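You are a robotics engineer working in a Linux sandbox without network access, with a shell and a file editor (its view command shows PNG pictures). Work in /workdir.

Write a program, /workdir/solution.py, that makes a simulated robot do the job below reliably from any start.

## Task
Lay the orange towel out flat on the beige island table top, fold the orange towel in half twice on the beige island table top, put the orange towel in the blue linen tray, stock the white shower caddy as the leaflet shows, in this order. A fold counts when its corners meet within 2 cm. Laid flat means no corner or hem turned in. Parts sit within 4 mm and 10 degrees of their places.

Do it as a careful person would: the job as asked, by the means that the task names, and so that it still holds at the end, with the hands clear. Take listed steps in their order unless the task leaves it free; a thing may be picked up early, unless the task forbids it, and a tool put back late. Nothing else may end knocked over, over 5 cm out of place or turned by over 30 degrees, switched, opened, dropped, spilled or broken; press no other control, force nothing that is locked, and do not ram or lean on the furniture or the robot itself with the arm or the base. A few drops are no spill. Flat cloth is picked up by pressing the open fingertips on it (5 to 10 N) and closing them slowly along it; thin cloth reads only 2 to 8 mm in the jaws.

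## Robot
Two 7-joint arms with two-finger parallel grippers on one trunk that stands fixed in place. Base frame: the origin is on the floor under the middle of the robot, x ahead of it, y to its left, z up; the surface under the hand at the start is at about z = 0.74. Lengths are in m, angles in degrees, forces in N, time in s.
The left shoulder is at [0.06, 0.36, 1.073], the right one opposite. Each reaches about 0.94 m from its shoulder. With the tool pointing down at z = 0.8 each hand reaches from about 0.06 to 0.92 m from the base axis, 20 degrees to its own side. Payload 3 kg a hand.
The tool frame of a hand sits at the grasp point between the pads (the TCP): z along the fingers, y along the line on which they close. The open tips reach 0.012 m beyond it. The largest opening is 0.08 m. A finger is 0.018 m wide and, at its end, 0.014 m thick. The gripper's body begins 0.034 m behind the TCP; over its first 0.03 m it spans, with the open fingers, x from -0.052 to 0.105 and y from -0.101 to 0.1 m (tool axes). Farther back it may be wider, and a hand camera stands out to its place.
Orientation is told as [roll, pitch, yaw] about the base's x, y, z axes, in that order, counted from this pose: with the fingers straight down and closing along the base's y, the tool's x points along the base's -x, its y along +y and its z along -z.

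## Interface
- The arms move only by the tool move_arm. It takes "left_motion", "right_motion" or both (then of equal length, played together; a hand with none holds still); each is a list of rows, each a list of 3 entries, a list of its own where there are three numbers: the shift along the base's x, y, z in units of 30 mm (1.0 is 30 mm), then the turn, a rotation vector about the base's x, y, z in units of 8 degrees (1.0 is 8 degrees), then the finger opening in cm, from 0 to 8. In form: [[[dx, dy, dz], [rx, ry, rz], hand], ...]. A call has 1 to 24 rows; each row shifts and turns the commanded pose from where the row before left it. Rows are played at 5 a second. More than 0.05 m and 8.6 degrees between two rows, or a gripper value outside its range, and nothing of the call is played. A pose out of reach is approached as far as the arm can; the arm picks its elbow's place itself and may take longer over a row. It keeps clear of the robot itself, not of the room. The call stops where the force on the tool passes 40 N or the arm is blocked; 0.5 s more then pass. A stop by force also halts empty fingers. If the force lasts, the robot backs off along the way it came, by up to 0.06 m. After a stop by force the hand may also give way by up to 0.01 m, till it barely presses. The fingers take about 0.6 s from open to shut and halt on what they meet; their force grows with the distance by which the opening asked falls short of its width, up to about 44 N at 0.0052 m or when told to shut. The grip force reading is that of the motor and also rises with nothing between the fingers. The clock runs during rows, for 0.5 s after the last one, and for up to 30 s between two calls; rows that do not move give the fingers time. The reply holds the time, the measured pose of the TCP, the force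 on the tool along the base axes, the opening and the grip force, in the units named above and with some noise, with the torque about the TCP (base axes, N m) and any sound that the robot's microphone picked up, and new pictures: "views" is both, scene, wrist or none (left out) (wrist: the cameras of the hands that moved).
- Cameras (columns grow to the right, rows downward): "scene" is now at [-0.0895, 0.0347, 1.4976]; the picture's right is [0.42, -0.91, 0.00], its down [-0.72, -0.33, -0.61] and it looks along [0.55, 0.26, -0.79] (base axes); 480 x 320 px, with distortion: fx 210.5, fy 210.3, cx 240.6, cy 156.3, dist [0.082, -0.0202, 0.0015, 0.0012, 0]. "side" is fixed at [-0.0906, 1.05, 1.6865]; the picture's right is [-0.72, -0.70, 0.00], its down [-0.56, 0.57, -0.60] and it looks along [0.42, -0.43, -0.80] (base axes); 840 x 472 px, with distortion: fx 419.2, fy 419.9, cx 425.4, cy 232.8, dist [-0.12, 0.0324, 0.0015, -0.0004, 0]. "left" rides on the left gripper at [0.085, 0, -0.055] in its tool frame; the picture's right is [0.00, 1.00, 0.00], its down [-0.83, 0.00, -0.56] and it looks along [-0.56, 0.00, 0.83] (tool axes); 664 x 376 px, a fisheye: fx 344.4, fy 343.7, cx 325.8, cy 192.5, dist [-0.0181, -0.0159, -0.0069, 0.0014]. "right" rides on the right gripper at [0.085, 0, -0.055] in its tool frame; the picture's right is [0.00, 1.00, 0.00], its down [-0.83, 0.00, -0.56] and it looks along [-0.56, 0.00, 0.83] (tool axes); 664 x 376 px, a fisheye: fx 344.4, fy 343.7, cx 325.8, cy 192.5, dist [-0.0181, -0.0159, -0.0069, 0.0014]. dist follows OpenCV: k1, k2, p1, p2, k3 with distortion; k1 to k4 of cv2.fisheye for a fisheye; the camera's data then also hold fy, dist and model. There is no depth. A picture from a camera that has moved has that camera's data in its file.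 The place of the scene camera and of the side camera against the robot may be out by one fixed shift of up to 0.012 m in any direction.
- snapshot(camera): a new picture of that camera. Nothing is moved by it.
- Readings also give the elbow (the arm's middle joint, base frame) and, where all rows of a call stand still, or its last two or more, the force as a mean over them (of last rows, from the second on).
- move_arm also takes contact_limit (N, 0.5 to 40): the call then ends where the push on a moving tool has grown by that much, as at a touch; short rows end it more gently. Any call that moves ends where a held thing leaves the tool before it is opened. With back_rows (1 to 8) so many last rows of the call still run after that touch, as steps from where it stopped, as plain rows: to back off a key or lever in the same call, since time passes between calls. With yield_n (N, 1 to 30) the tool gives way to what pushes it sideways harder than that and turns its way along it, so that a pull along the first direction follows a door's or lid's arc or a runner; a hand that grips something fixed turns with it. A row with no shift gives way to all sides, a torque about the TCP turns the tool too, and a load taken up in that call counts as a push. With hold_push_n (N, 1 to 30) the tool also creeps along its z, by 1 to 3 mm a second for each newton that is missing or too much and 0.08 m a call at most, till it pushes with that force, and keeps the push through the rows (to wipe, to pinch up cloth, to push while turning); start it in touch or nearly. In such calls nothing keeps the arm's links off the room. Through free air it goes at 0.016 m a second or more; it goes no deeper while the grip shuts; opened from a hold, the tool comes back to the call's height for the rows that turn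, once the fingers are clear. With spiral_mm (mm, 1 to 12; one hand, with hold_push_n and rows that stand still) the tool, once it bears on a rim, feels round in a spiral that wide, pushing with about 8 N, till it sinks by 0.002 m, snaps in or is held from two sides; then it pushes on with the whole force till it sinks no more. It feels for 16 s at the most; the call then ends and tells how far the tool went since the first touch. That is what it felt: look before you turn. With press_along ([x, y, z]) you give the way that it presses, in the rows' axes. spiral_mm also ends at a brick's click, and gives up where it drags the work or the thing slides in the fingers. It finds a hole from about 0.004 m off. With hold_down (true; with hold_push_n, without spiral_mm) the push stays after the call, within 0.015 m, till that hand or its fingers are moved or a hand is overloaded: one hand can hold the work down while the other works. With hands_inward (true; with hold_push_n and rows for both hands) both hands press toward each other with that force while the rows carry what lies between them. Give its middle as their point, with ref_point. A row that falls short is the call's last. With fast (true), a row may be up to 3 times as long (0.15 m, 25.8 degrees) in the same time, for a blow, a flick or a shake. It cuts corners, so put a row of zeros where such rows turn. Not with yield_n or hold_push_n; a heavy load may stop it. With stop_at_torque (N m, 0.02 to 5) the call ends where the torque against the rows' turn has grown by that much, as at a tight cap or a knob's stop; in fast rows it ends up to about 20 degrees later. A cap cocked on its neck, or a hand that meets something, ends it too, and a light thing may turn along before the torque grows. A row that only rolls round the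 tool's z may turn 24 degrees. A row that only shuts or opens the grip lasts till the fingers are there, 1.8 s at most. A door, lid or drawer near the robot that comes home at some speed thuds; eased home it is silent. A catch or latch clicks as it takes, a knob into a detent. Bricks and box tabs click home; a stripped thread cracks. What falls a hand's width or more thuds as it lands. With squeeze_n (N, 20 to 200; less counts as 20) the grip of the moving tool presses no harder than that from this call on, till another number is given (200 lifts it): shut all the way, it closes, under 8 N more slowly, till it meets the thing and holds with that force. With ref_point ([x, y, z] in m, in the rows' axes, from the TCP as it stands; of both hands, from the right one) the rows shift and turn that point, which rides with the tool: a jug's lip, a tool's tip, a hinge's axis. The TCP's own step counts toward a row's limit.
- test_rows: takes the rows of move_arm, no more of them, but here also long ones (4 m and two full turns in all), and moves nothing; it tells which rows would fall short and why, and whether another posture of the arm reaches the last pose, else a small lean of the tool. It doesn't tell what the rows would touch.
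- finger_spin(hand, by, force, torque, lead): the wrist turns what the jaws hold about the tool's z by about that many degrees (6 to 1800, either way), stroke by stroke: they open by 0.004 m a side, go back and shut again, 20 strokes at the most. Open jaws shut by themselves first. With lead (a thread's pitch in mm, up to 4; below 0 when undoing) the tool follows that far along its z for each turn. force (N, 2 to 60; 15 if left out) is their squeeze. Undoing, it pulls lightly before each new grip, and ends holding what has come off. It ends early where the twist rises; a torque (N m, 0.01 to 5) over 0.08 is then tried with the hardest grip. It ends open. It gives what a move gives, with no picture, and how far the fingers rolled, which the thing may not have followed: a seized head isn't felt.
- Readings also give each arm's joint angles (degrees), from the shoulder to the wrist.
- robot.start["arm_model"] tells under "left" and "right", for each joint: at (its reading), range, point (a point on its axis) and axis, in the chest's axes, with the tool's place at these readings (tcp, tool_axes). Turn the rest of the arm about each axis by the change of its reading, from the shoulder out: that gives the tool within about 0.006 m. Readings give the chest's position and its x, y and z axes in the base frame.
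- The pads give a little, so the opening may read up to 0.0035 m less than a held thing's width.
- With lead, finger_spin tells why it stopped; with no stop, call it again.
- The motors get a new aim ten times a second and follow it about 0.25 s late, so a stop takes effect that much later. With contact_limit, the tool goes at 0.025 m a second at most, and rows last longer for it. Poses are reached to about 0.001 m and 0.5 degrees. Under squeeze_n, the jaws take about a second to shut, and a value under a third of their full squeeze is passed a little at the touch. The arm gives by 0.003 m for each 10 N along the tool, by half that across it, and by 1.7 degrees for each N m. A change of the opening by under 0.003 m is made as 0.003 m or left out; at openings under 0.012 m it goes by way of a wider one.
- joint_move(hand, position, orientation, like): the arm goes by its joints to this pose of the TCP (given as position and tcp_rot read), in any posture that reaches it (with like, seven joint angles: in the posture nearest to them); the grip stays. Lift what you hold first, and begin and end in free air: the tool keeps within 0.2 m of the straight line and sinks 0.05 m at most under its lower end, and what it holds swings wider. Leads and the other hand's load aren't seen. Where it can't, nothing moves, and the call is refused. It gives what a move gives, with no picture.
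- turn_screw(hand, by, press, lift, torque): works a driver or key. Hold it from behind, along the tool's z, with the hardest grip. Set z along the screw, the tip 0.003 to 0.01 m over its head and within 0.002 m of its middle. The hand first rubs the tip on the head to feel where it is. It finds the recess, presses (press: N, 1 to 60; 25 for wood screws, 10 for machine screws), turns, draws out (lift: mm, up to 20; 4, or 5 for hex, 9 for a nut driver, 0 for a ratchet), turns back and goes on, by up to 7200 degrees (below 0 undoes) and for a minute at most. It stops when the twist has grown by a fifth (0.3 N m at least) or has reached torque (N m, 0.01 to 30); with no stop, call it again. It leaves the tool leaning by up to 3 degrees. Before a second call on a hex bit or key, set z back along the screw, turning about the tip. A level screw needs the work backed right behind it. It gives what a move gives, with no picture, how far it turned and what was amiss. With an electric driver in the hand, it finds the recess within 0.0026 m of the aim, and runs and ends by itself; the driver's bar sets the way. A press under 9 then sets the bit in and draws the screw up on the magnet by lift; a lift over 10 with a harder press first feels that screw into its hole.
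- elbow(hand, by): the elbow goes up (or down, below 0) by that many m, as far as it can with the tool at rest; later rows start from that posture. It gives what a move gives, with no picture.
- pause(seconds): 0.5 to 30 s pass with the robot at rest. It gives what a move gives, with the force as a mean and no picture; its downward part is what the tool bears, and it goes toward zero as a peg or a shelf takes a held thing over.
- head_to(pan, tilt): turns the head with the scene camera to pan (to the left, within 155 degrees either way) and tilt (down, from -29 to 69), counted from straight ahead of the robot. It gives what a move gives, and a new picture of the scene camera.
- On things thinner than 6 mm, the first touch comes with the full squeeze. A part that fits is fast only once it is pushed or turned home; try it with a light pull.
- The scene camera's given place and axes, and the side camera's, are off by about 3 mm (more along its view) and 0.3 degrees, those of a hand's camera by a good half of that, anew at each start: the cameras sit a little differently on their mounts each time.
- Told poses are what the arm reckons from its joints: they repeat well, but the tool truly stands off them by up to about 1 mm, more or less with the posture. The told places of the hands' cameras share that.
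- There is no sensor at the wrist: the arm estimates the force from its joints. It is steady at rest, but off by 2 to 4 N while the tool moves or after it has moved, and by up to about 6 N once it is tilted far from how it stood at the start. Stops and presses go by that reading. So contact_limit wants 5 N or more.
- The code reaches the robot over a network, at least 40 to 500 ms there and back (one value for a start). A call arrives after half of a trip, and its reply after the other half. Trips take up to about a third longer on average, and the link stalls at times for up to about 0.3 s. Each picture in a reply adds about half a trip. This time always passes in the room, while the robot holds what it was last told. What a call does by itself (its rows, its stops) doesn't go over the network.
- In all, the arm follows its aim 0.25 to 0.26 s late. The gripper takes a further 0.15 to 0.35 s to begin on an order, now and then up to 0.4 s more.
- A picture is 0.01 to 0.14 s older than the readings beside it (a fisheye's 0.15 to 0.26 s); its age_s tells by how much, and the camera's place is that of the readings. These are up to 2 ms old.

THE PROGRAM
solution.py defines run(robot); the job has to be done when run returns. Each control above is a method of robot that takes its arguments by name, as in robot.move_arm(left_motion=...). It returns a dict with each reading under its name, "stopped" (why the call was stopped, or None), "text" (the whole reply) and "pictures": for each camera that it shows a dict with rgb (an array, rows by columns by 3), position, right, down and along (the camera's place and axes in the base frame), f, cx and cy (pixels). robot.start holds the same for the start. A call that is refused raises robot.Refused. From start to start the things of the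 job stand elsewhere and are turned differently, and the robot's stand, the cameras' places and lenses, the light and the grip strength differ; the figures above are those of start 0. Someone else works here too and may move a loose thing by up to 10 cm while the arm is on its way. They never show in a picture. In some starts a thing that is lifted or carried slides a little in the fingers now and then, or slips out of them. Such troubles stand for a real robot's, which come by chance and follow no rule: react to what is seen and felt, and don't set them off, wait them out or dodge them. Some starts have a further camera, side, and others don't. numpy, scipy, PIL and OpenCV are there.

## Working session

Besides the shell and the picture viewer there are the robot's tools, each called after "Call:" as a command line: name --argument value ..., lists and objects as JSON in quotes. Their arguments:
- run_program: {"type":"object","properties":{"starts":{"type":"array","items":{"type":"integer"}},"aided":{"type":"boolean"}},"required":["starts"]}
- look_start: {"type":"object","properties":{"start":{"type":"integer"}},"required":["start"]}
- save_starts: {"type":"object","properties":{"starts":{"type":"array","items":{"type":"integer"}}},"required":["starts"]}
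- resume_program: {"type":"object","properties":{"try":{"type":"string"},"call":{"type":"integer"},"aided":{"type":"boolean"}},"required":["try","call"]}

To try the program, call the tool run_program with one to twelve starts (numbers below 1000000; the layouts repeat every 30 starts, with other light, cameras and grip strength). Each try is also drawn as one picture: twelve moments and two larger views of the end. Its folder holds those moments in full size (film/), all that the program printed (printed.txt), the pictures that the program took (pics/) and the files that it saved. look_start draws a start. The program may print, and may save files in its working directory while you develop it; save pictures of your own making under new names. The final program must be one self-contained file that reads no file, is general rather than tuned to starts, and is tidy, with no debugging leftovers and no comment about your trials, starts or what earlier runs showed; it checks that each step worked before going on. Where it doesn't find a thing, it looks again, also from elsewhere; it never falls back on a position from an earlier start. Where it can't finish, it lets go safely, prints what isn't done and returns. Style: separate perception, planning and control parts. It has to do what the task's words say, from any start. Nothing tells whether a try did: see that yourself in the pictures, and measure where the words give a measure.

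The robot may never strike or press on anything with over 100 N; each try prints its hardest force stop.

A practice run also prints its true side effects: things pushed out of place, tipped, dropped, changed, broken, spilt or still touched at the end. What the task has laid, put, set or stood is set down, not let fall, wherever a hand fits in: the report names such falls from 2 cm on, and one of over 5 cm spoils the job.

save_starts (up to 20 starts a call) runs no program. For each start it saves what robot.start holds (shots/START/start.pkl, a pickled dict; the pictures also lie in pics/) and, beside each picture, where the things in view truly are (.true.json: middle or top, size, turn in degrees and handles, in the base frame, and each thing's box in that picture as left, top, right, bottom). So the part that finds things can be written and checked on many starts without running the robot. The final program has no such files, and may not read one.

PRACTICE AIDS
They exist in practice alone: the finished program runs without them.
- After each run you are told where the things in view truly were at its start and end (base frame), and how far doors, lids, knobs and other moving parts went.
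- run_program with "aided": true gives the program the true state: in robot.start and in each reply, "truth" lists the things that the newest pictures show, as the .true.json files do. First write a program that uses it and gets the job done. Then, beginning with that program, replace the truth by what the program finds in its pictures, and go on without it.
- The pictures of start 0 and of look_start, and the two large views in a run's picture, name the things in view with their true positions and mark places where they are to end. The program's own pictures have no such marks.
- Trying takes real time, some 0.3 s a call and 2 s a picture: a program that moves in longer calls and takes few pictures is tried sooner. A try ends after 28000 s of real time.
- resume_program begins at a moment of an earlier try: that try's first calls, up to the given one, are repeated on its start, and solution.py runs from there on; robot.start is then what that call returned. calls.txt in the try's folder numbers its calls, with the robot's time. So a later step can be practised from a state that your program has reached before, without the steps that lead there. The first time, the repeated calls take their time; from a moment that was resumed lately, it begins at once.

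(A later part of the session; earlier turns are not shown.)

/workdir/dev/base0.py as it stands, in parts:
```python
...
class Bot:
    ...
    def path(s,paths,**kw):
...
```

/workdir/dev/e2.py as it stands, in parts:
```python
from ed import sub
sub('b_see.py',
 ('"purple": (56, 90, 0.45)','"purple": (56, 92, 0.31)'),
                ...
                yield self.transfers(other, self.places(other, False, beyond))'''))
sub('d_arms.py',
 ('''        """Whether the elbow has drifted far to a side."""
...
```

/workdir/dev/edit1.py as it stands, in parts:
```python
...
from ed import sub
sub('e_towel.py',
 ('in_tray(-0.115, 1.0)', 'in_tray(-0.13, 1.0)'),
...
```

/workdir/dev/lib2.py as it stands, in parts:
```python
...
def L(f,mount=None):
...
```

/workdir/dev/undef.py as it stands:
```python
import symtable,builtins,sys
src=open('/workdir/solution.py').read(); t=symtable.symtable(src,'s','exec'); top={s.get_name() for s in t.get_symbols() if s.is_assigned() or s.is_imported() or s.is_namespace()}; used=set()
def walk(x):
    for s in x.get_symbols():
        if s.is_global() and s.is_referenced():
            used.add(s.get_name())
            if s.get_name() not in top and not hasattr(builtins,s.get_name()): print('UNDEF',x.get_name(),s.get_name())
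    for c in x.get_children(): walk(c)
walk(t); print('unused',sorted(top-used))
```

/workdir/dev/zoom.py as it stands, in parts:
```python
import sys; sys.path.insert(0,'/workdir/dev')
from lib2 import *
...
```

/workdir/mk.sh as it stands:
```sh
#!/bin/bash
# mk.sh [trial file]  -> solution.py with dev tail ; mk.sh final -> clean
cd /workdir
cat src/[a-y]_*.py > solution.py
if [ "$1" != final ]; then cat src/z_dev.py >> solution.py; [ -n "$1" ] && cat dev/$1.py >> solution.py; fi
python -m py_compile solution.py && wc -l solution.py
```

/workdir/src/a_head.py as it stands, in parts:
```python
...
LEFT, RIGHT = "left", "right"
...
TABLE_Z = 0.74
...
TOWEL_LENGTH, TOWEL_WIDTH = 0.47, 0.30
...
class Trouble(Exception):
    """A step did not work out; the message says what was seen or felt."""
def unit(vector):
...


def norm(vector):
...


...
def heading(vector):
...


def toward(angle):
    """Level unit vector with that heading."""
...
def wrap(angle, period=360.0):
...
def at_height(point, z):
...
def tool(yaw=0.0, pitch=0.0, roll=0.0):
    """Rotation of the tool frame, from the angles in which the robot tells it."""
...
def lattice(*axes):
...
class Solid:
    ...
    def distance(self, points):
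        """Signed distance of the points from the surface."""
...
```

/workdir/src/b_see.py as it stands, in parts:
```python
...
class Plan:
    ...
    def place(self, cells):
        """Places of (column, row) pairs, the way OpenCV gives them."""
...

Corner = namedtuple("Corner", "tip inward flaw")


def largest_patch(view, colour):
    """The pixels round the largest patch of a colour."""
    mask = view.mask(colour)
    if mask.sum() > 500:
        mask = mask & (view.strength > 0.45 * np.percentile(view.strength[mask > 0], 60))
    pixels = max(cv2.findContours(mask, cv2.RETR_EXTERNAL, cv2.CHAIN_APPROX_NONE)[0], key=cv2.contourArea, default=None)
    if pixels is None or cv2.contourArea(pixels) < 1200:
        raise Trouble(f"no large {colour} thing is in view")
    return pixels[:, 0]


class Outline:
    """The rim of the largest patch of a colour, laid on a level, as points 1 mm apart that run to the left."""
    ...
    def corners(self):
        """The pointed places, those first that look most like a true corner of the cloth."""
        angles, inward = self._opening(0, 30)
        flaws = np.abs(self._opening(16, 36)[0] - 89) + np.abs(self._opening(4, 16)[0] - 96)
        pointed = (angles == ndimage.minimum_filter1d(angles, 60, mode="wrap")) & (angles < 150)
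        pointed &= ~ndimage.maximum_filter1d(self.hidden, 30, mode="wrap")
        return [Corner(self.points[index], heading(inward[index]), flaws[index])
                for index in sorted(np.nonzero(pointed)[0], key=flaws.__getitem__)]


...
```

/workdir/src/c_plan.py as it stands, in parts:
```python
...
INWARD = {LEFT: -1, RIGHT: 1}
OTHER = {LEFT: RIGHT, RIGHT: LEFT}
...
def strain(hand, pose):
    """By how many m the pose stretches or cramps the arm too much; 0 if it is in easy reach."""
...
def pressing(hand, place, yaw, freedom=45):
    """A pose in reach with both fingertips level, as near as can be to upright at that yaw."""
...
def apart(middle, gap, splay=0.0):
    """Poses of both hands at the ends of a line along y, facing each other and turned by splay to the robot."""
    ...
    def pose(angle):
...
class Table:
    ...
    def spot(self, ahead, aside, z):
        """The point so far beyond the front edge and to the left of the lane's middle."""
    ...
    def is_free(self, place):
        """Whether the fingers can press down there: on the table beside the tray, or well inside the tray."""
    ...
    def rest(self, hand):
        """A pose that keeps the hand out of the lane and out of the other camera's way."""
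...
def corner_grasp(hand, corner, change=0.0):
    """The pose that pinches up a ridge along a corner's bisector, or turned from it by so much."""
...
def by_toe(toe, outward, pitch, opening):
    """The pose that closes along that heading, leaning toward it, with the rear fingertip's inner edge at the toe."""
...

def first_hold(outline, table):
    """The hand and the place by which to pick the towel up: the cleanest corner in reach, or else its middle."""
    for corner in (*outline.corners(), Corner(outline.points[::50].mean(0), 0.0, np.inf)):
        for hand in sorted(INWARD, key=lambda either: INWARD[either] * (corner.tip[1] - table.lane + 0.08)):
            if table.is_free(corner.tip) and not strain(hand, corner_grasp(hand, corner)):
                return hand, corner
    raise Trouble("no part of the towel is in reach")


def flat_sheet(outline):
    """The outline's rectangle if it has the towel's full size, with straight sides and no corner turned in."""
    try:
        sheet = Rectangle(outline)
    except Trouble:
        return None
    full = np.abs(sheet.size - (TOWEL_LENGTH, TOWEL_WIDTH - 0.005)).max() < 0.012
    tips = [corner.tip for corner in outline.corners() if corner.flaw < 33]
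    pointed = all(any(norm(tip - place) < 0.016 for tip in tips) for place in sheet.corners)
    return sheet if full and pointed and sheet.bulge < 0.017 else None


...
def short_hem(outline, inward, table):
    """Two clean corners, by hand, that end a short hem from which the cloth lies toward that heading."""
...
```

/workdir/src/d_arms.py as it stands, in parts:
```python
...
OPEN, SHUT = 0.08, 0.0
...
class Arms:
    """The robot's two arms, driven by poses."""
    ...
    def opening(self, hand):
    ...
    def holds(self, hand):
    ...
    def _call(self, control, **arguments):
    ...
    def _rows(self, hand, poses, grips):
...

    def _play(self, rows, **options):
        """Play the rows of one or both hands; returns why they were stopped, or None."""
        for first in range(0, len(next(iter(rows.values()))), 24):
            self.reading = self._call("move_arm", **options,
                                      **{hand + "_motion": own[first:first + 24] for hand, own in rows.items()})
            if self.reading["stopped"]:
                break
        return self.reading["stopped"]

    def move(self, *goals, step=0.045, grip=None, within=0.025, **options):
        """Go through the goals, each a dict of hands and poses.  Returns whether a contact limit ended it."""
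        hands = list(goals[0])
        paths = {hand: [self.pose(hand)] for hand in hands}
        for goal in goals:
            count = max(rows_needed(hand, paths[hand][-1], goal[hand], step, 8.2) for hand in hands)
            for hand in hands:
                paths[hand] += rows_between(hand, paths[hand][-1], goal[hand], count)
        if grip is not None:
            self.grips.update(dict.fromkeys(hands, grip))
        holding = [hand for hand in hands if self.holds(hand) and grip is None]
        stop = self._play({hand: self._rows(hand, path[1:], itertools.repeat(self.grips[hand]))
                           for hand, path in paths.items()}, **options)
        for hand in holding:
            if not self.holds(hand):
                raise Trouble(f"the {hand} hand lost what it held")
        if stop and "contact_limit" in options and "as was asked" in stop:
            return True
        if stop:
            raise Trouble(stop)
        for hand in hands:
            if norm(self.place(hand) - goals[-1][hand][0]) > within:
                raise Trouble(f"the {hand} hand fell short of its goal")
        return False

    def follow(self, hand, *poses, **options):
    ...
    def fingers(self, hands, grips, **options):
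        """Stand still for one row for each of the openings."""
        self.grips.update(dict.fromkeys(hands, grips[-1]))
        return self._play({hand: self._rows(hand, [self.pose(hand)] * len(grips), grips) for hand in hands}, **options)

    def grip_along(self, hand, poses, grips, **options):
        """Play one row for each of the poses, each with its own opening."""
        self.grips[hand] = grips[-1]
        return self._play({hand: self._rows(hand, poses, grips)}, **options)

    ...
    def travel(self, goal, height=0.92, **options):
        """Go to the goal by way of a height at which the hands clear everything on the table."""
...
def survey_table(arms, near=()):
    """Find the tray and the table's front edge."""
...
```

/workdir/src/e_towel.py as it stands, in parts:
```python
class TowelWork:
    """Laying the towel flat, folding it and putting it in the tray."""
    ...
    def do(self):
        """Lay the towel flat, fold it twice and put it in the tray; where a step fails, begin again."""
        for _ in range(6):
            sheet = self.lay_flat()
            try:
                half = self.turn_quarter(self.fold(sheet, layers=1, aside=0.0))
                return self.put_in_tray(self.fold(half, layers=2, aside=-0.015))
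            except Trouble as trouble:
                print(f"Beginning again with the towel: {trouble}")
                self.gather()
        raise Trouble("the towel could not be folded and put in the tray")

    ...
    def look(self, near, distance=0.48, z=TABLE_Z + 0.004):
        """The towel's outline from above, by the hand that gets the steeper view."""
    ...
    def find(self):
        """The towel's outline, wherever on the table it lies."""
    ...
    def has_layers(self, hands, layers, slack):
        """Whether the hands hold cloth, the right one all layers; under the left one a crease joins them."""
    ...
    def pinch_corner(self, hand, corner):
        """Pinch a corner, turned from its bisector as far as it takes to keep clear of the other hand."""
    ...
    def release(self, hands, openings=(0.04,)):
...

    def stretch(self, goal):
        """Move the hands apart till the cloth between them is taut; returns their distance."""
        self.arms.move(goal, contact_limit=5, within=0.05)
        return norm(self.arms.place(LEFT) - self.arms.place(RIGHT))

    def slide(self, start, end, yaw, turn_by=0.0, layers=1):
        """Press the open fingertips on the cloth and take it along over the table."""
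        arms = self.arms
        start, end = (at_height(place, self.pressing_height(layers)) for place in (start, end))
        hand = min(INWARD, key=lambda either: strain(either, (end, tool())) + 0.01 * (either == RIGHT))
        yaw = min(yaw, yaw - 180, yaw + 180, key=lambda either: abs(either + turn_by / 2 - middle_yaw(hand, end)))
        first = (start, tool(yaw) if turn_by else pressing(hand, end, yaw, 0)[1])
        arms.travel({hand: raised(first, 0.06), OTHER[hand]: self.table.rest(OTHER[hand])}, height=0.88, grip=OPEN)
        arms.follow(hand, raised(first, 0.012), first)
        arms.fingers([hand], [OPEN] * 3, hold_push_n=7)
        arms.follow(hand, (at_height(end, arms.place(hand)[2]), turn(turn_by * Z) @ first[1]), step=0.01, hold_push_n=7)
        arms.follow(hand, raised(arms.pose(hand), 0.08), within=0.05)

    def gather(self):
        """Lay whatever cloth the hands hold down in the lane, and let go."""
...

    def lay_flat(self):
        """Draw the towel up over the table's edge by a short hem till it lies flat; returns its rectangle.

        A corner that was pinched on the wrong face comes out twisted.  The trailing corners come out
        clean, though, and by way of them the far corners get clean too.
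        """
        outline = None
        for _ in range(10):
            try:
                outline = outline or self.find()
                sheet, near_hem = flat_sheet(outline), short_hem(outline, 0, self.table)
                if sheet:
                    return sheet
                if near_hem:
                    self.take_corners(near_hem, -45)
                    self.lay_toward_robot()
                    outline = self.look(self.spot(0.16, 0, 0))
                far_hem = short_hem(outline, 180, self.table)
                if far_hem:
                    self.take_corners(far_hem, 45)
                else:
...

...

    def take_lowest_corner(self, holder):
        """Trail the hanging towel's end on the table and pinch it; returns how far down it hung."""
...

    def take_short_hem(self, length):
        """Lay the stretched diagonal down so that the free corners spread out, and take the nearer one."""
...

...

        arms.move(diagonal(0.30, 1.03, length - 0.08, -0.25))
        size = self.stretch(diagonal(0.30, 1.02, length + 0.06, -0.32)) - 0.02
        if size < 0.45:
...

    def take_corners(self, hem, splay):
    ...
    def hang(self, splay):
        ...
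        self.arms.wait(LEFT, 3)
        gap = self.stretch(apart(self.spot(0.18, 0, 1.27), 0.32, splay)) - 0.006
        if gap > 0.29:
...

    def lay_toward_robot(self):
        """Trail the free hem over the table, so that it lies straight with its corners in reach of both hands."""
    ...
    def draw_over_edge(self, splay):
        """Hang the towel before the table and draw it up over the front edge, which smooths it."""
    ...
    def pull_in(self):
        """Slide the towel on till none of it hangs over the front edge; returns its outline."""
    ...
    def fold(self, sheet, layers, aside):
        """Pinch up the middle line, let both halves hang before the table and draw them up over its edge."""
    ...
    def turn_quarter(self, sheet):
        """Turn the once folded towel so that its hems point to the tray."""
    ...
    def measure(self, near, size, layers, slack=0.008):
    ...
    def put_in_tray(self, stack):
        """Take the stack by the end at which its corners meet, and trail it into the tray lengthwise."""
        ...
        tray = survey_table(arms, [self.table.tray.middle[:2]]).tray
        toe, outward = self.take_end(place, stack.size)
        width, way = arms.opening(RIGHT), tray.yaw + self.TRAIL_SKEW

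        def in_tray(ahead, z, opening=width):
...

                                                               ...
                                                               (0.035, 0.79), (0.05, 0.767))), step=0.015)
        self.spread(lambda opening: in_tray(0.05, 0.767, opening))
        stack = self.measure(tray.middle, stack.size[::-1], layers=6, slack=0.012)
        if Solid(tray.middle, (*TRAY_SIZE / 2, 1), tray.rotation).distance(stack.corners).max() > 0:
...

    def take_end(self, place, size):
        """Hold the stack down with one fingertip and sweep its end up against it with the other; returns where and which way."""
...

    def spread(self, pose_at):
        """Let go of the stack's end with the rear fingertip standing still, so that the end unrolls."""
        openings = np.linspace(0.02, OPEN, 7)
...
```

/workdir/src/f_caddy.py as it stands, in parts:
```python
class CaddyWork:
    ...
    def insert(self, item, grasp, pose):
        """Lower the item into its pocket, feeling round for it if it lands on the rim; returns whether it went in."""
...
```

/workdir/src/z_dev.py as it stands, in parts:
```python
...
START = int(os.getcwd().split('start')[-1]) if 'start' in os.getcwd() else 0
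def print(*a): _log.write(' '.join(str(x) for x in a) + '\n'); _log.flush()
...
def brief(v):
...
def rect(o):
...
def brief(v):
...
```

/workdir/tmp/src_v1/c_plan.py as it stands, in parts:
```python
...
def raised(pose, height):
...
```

View /workdir/tmp/a.png

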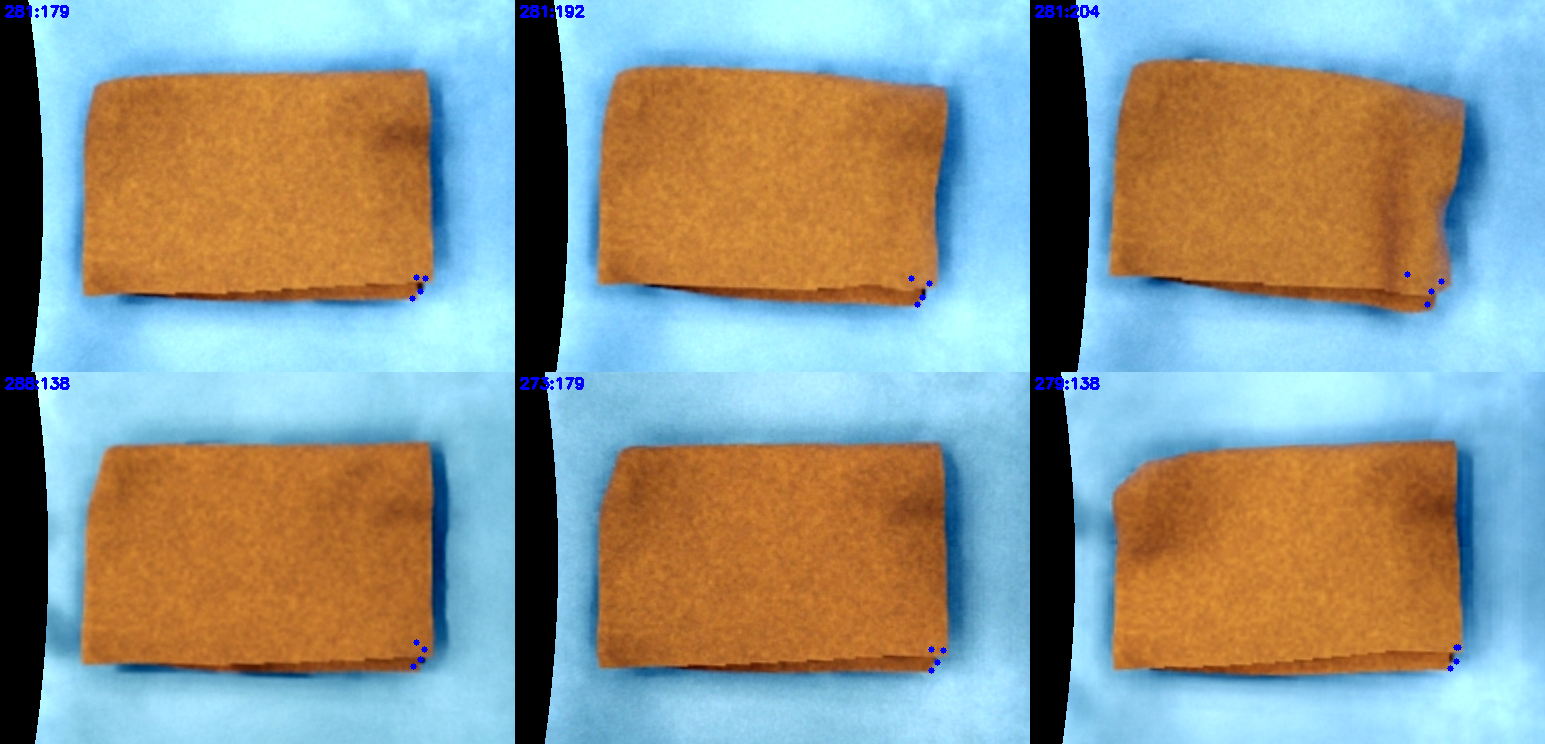

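```bash
cd /workdir; cp -r src /workdir/tmp/src_074; cat > /tmp/e1.py <<'E'
import sys; sys.path.insert(0,'/workdir/dev'); from ed import sub
sub('d_arms.py',
 (('    def _play(self, rows','    def move(self'), '''    def _play(self, paths, grips, **options):
        """Play the poses and openings of one or both hands; returns why they were stopped, or None."""
        holding = [hand for hand in INWARD if self.holds(hand) and not any(grips.get(hand, ()))]
        rows = {hand: self._rows(hand, path, grips[hand]) for hand, path in paths.items()}
        self.grips.update({hand: own[-1] for hand, own in grips.items()})
        for first in range(0, max(map(len, rows.values())), 24):
            self.reading = self._call("move_arm", **options,
                                      **{hand + "_motion": own[first:first + 24] for hand, own in rows.items()})
            if self.reading["stopped"]:
                break
        for hand in holding:
            if not self.holds(hand):
                raise Trouble(f"the {hand} hand lost what it held")
        return self.reading["stopped"]

'''),
 (('        if grip is not None:\n','        if stop and "contact_limit"'), '''        stop = self._play({hand: path[1:] for hand, path in paths.items()},
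                          {hand: [self.grips[hand] if grip is None else grip] * (len(path) - 1) for hand, path in paths.items()},
                          **options)
'''),
 (('        self.grips.update(dict.fromkeys(hands, grips[-1]))','    def grip_along'), '''        return self._play({hand: [self.pose(hand)] * len(grips) for hand in hands}, dict.fromkeys(hands, grips), **options)

'''),
 ('''        self.grips[hand] = grips[-1]
        return self._play({hand: self._rows(hand, poses, grips)}, **options)''','''        return self._play({hand: poses}, {hand: grips}, **options)'''))
sub('b_see.py',
 ('Corner = namedtuple("Corner", "tip inward flaw")','''# Of a corner: its place, the heading of its bisector, how little it looks like a true corner of the cloth,
# and whether a long hem comes up to it on the right, seen toward its tip.
Corner = namedtuple("Corner", "tip inward flaw ends_long_hem", defaults=(np.inf, False))'''),
 ('''        return [Corner(self.points[index], heading(inward[index]), flaws[index])
                for index in sorted(np.nonzero(pointed)[0], key=flaws.__getitem__)]
''','''        straight = norm(self.points - np.roll(self.points, 400, 0)) > 0.385
        return [Corner(self.points[index], heading(inward[index]), flaws[index], straight[index])
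                for index in sorted(np.nonzero(pointed)[0], key=flaws.__getitem__)]

    def heart(self):
        """The point that lies deepest inside."""
        rim = self.points[::10, :2].astype(np.float32)
        places = lattice(*np.linspace(self.points.min(0), self.points.max(0), 15).T)[:, :, 0].reshape(-1, 3)
        return max(places, key=lambda place: cv2.pointPolygonTest(rim, tuple(place[:2]), True) - 0.1 * norm(place - self.middle))
'''))
sub('c_plan.py',
 (('def first_hold(','def flat_sheet'), '''def first_hold(outline, table, by_middle):
    """The hand and the place by which to pick the towel up: the cleanest corner in reach, or its middle."""
    middle = Corner(outline.heart() - X * 0.034, 0.0)
    for corner in ([middle, *outline.corners()] if by_middle else [*outline.corners(), middle]):
        for hand in sorted(INWARD, key=lambda either: INWARD[either] * (corner.tip[1] - table.lane + 0.08)):
            if table.is_free(corner.tip) and not strain(hand, corner_grasp(hand, corner)):
                return hand, corner
    raise Trouble("no part of the towel is in reach")


def right_hand_corner(outline, table):
    """The nearest clean corner that, pinched from above, is the right hand's end of a short hem; or None."""
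    corners = [corner for corner in outline.corners() if corner.ends_long_hem and corner.flaw < 25 and table.is_free(corner.tip)]
    return min(corners, key=lambda corner: corner.tip[0], default=None)


'''))
sub('e_towel.py',
 (('        for _ in range(6):\n            sheet = self.lay_flat()','        raise Trouble("the towel could not be folded'), '''        for attempt in range(7):
            sheet = self.lay_flat(folded=attempt > 0)
            try:
                half = self.turn_quarter(self.fold(sheet, layers=1, aside=0.0))
                return self.put_in_tray(self.fold(half, layers=2, aside=-0.015))
            except Trouble as trouble:
                print(f"Beginning again with the towel: {trouble}")
'''),
 ('''        first = (start, tool(yaw) if turn_by else pressing(hand, end, yaw, 0)[1])''','''        hardest = max(end, start, key=lambda place: strain(hand, (place, tool())))
        first = (start, tool(yaw) if turn_by else pressing(hand, hardest, yaw, 0)[1])'''),
 (('    def lay_flat(self)','    def take_lowest_corner'), '''    def lay_flat(self, folded):
        """Draw the towel up over the table's edge by a short hem till it lies flat; returns its rectangle.

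        Layers that cling together come apart when the top one is picked up by its middle.  A towel that
        is nearly flat is taken by its near hem, which trailed and so is clean, to get the far one clean too.
        """
        outline = None
        for attempt in range(12):
            try:
                if not outline:
                    self.gather()
                    outline = self.find()
                sheet, far_hem = flat_sheet(outline), None
                if sheet:
                    return sheet
                if outline.area > 0.8 * TOWEL_LENGTH * TOWEL_WIDTH and short_hem(outline, 0, self.table):
                    self.take_corners(short_hem(outline, 0, self.table), -45)
                    self.lay_toward_robot()
                    outline = self.look(self.spot(0.16, 0, 0))
                    far_hem = short_hem(outline, 180, self.table)
                if far_hem:
                    self.take_corners(far_hem, 45)
                else:
                    self.take_short_hem(self.take_diagonal(self.take_hold(outline, by_middle=(attempt + folded) % 2)))
                self.draw_over_edge(45 if far_hem else (45, 0))
                outline = self.pull_in()
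            except Trouble as trouble:
                print(f"Laying the towel flat, once more: {trouble}")
                outline = None
        raise Trouble("the towel could not be laid flat")

    def take_hold(self, outline, by_middle):
        """Pinch the towel with one hand, and return that hand.

        The hem hangs twisted unless the right hand has its corner by the proper face, so a corner that is
        known to show that face is slid within the right hand's reach.
        """
        holder, corner = RIGHT, right_hand_corner(outline, self.table)
        if corner and corner.tip[1] > self.table.lane or corner and strain(RIGHT, corner_grasp(RIGHT, corner)):
            start = at_height(corner.tip + toward(corner.inward) * 0.06, 0)
            way = self.spot(0.12, -0.06, 0) - start
            shift = unit(way) * min(norm(way), 0.16)
            self.slide(start, start + shift, corner.inward)
            outline, tip = self.look(corner.tip + shift), corner.tip + shift
            corner = next((each for each in outline.corners() if norm(each.tip - tip) < 0.04), None)
        if not corner:
            holder, corner = first_hold(outline, self.table, by_middle)
        self.arms.travel({OTHER[holder]: self.table.rest(OTHER[holder])})
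        self.pinch_corner(holder, corner)
        return holder

    def take_diagonal(self, holder):
        """Pass the towel from hand to hand by its lowest corner, till they hold a diagonal; returns its length."""
        arms = self.arms
        for _ in range(3):
            length = self.take_lowest_corner(holder)
            arms.move({hand: raised(arms.pose(hand), 0.04 if hand == holder else 0.12) for hand in INWARD})
            if length > 0.48:
                return length
            arms.move(apart(self.spot(0.16, -0.05 * INWARD[holder], 1.27), 0.2), within=0.05)
            arms.fingers([holder], [OPEN])
            arms.follow(holder, raised(arms.pose(holder), 0.05), self.table.rest(holder), within=0.05)
            holder = OTHER[holder]
        raise Trouble("the towel does not come to hang by a corner")

'''),
 ('''    def stretch(self, goal):
        """Move the hands apart till the cloth between them is taut; returns their distance."""
        self.arms.move(goal, contact_limit=5, within=0.05)
        return norm(self.arms.place(LEFT) - self.arms.place(RIGHT))
''','''    def stretch(self, goal, expected):
        """Move the hands apart till the cloth is taut, doubting a stop short of the expected distance; returns the distance."""
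        for _ in range(2):
            self.arms.move(goal, contact_limit=5, within=0.05)
            gap = norm(self.arms.place(LEFT) - self.arms.place(RIGHT))
            if gap > expected:
                break
        return gap
'''),
 ('length + 0.06, -0.32)) - 0.02','length + 0.06, -0.32), 0.49) - 0.02'),
 ('0.32, splay)) - 0.006','0.32, splay), 0.2) - 0.006'),
 ('toe, outward = self.take_end(place, stack.size)','toe, outward = self.take_end(self.measure(place, stack.size, layers=4))'),
 (('    def take_end(self','    def spread'), '''    def take_end(self, stack):
        """Hold the stack down with one fingertip and sweep its end up against it with the other; returns where and which way."""
        arms = self.arms
        toe = at_height(stack.middle + stack.rotation @ (self.GRIP_ASIDE, 0.068 - stack.size[1] / 2, 0), TABLE_Z + 0.017)
        outward = stack.yaw - 90
        first = by_toe(toe, outward, 10, OPEN)
        arms.travel({LEFT: self.table.rest(LEFT)})
        arms.travel({RIGHT: raised(first, 0.05)}, height=0.88, grip=OPEN, within=0.012)
        arms.follow(RIGHT, raised(first, 0.015))
        arms.follow(RIGHT, first, contact_limit=12)
        arms.fingers([RIGHT], [OPEN] * 4, hold_push_n=10)
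        toe = toe + arms.place(RIGHT) - first[0]
        for _ in range(4):
            openings = [*np.arange(0.018, arms.opening(RIGHT) - 0.002, 0.00443)[::-1], 0.018]
            sweep = [by_toe(toe, outward, np.interp(opening, (0.035, OPEN), (18, 10)), opening) for opening in openings]
            if not arms.grip_along(RIGHT, sweep + sweep[-1:], [*openings[:-1], SHUT, SHUT], hold_push_n=10):
                break
        if arms.opening(RIGHT) > 0.025 or not self.has_layers([RIGHT], 4, 0.0022):
            raise Trouble("the fingers did not get hold of all the layers")
        return toe, outward

'''),
 ('''        self.spread(lambda opening: in_tray(0.05, 0.767, opening))
''','''        openings = np.linspace(0.02, OPEN, 7)  # the rear fingertip stands still, so that the end unrolls
        arms.grip_along(RIGHT, [in_tray(0.05, 0.767, opening) for opening in openings], list(openings))
        self.release([RIGHT], [OPEN])
'''))
s=open('/workdir/src/e_towel.py').read(); i=s.index('\n    def spread('); open('/workdir/src/e_towel.py','w').write(s[:i]+'\n\n')
E
python /tmp/e1.py; tail -8 src/e_towel.py; cat > /tmp/t2.py <<'E'
import sys; sys.path.insert(0,'/workdir/dev')
from lib2 import *
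for a in '074_270:37,118,174,234 074_281:78,223,381 074_282:93,184,240 074_285:81,137,213,315 074_286:174,290,346 074_288:158,320 074_276:78,118,294 074_284:178'.split():
    r,cs=a.split(':'); run,s=r.split('_')
    for c in cs.split(','):
        v,t=L(glob.glob(f'/workdir/runs/{run}_start{s}/snap_{int(c):03d}_*')[0]); o=Outline(v,'orange',0.744)
        print(s,c,round(o.area/.141,2),o.heart()[:2],[(k.tip[:2].round(2).tolist(),round(k.flaw)) for k in o.corners() if k.ends_long_hem])
E
python /tmp/t2.py
```

```text
            sweep = [by_toe(toe, outward, np.interp(opening, (0.035, OPEN), (18, 10)), opening) for opening in openings]
            if not arms.grip_along(RIGHT, sweep + sweep[-1:], [*openings[:-1], SHUT, SHUT], hold_push_n=10):
                break
        if arms.opening(RIGHT) > 0.025 or not self.has_layers([RIGHT], 4, 0.0022):
            raise Trouble("the fingers did not get hold of all the layers")
        return toe, outward


270 37 0.24 [0.549 0.34 ] []
270 118 0.46 [0.569 0.285] []
270 174 0.86 [0.613 0.281] [([0.32, 0.37], 2), ([0.76, 0.15], 26)]
270 234 0.94 [0.532 0.286] [([0.29, 0.4], 3), ([0.75, 0.16], 4)]
281 78 0.24 [0.547 0.338] []
281 223 0.26 [0.456 0.363] []
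281 381 0.59 [0.661 0.304] []
282 93 0.95 [0.536 0.301] [([0.3, 0.44], 4), ([0.74, 0.16], 5)]
282 184 0.34 [0.596 0.517] []
282 240 0.69 [0.562 0.315] [([0.29, 0.41], 5), ([0.76, 0.17], 83)]
285 81 0.41 [0.451 0.197] [([0.41, 0.01], 30)]
285 137 0.48 [0.645 0.327] [([0.33, 0.28], 19)]
285 213 0.4 [0.558 0.352] []
285 315 0.26 [0.443 0.342] []
286 174 0.32 [0.474 0.345] []
286 290 0.75 [0.502 0.297] [([0.29, 0.4], 5)]
286 346 0.8 [0.534 0.3  ] [([0.29, 0.4], 13)]
288 158 0.24 [0.497 0.284] []
288 320 0.65 [0.685 0.268] [([0.34, 0.33], 6)]
276 78 0.2 [0.528 0.332] []
276 118 0.19 [0.435 0.273] []
276 294 0.27 [0.432 0.368] []
284 178 0.26 [0.459 0.28 ] []
```

```bash
cd /workdir; cat > /tmp/e2.py <<'E'
import sys; sys.path.insert(0,'/workdir/dev'); from ed import sub
sub('b_see.py',
 (('# Of a corner: its place','\n\ndef largest_patch'),'''# A corner's place, the heading of its bisector, and how little it looks like a true corner of the cloth.
Corner = namedtuple("Corner", "tip inward flaw")
'''),
 ('''        straight = norm(self.points - np.roll(self.points, 400, 0)) > 0.385
''',''),(', flaws[index], straight[index])',', flaws[index])'))
sub('c_plan.py',
 ('X * 0.034, 0.0)','X * 0.034, 0.0, np.inf)'),
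 (('def right_hand_corner','def flat_sheet'),'''def right_hand_corner(outline, table):
    """The nearest clean corner whose short hem runs to the left, seen toward its tip; or None.

    It is known by the long hem, which runs the other way to a second corner.
    """
    corners = sorted((corner for corner in outline.corners() if corner.flaw < 30), key=lambda corner: corner.tip[0])
    for corner, other in itertools.permutations(corners, 2):
        line = other.tip - corner.tip
        if (abs(norm(line) - TOWEL_LENGTH) < 0.035 and table.is_free(corner.tip)
                and abs(wrap(heading(line) - corner.inward - 45)) < 15 and abs(wrap(heading(-line) - other.inward + 45)) < 25):
            return corner
    return None


'''))
E
python /tmp/e2.py; sed -i 's/\[(k.tip\[:2\].round(2).tolist(),round(k.flaw)) for k in o.corners() if k.ends_long_hem\]/right_hand_corner(o,T), [(k.tip[:2].round(2).tolist(),round(k.inward),round(k.flaw)) for k in o.corners()] if c=="381" else ""/' /tmp/t2.py; sed -i '2a class T:\n    is_free=staticmethod(lambda p: True)' /tmp/t2.py; python /tmp/t2.py | cut -c1-230
```

```text
270 37 0.24 [0.549 0.34 ] None 
270 118 0.46 [0.569 0.285] None 
270 174 0.86 [0.613 0.281] Corner(tip=array([0.317, 0.373, 0.744]), inward=-35.88579629280511, flaw=np.float64(2.0879819073005734)) 
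270 234 0.94 [0.532 0.286] Corner(tip=array([0.291, 0.405, 0.744]), inward=-40.0086250907265, flaw=np.float64(3.268622402671653)) 
281 78 0.24 [0.547 0.338] None 
281 223 0.26 [0.456 0.363] None 
281 381 0.59 [0.661 0.304] Corner(tip=array([0.288, 0.383, 0.744]), inward=-41.619559197186085, flaw=np.float64(6.427355320397865)) [([0.42, 0.43], -85, 5), ([0.29, 0.38], -42, 6), ([0.76, 0.41], -135, 20), ([0.29, 0.3], 35, 42), 
282 93 0.95 [0.536 0.301] Corner(tip=array([0.301, 0.445, 0.744]), inward=-44.51281859703645, flaw=np.float64(3.6164210745336476)) 
282 184 0.34 [0.596 0.517] None 
282 240 0.69 [0.562 0.315] Corner(tip=array([0.292, 0.415, 0.744]), inward=-44.441597351908904, flaw=np.float64(4.720806247779407)) 
285 81 0.41 [0.451 0.197] None 
285 137 0.48 [0.645 0.327] Corner(tip=array([0.331, 0.279, 0.744]), inward=-16.522282762285005, flaw=np.float64(19.02073399457943)) 
285 213 0.4 [0.558 0.352] None 
285 315 0.26 [0.443 0.342] None 
286 174 0.32 [0.474 0.345] None 
286 290 0.75 [0.502 0.297] Corner(tip=array([0.295, 0.404, 0.744]), inward=-32.347215154569454, flaw=np.float64(4.598177263500887)) 
286 346 0.8 [0.534 0.3  ] Corner(tip=array([0.293, 0.404, 0.744]), inward=-34.503582703516145, flaw=np.float64(12.809222222419947)) 
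288 158 0.24 [0.497 0.284] None 
288 320 0.65 [0.685 0.268] Corner(tip=array([0.344, 0.329, 0.744]), inward=-37.562954496020005, flaw=np.float64(5.528767254581524)) 
276 78 0.2 [0.528 0.332] None 
276 118 0.19 [0.435 0.273] None 
276 294 0.27 [0.432 0.368] None 
284 178 0.26 [0.459 0.28 ] None 
```

```bash
cd /workdir; cat > dev/x6.py <<'E'
_look = TowelWork.look
def look(self, *a, **k):
    o = _look(self, *a, **k); rect(o); print('CORNERS', [(c.tip[:2].round(3).tolist(), round(c.inward), round(c.flaw)) for c in o.corners()]); return o
TowelWork.look = look
_mv = Arms.move
def mv(self, *a, **k):
    if SPY[0].last['time'] > 480: raise RuntimeError('enough')
    return _mv(self, *a, **k)
Arms.move = mv
MODE = {300:'m',304:'m',306:'m',309:'m',310:'m',312:'m',315:'v',316:'v',318:'v',320:'u',322:'u',327:'u'}[START]
_lf = TowelWork.lay_flat; N=[0]
def lf(self, folded):
    N[0]+=1
    return _lf(self, folded or (MODE=='m'))
TowelWork.lay_flat = lf
_pt = TowelWork.put_in_tray; STACK=[]
def pt(self, stack):
    if MODE!='m' and N[0]==1: STACK.append(stack); raise Trouble('forced')
    return _pt(self, stack)
TowelWork.put_in_tray = pt
_th = TowelWork.take_hold
def th(self, outline, by_middle):
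    if MODE=='u' and STACK:
        s=STACK.pop(); c=Corner(s.corners[0]+s.rotation@(0.022,0.012,0), s.yaw+45, 0)
        self.arms.travel({LEFT: self.table.rest(LEFT)})
        self.PINCHES={1:(0.048,5)}
        try: self.pinch_corner(RIGHT,c)
        finally: del self.PINCHES
        return RIGHT
    return _th(self, outline, by_middle)
TowelWork.take_hold = th
def trial(robot):
    arms = Arms(robot); table = survey_table(arms); print(brief(table))
    TowelWork(arms, table).do()
E
./mk.sh x6; python dev/undef.py
```

```text
2283 solution.py
unused ['run', 'trial']
```

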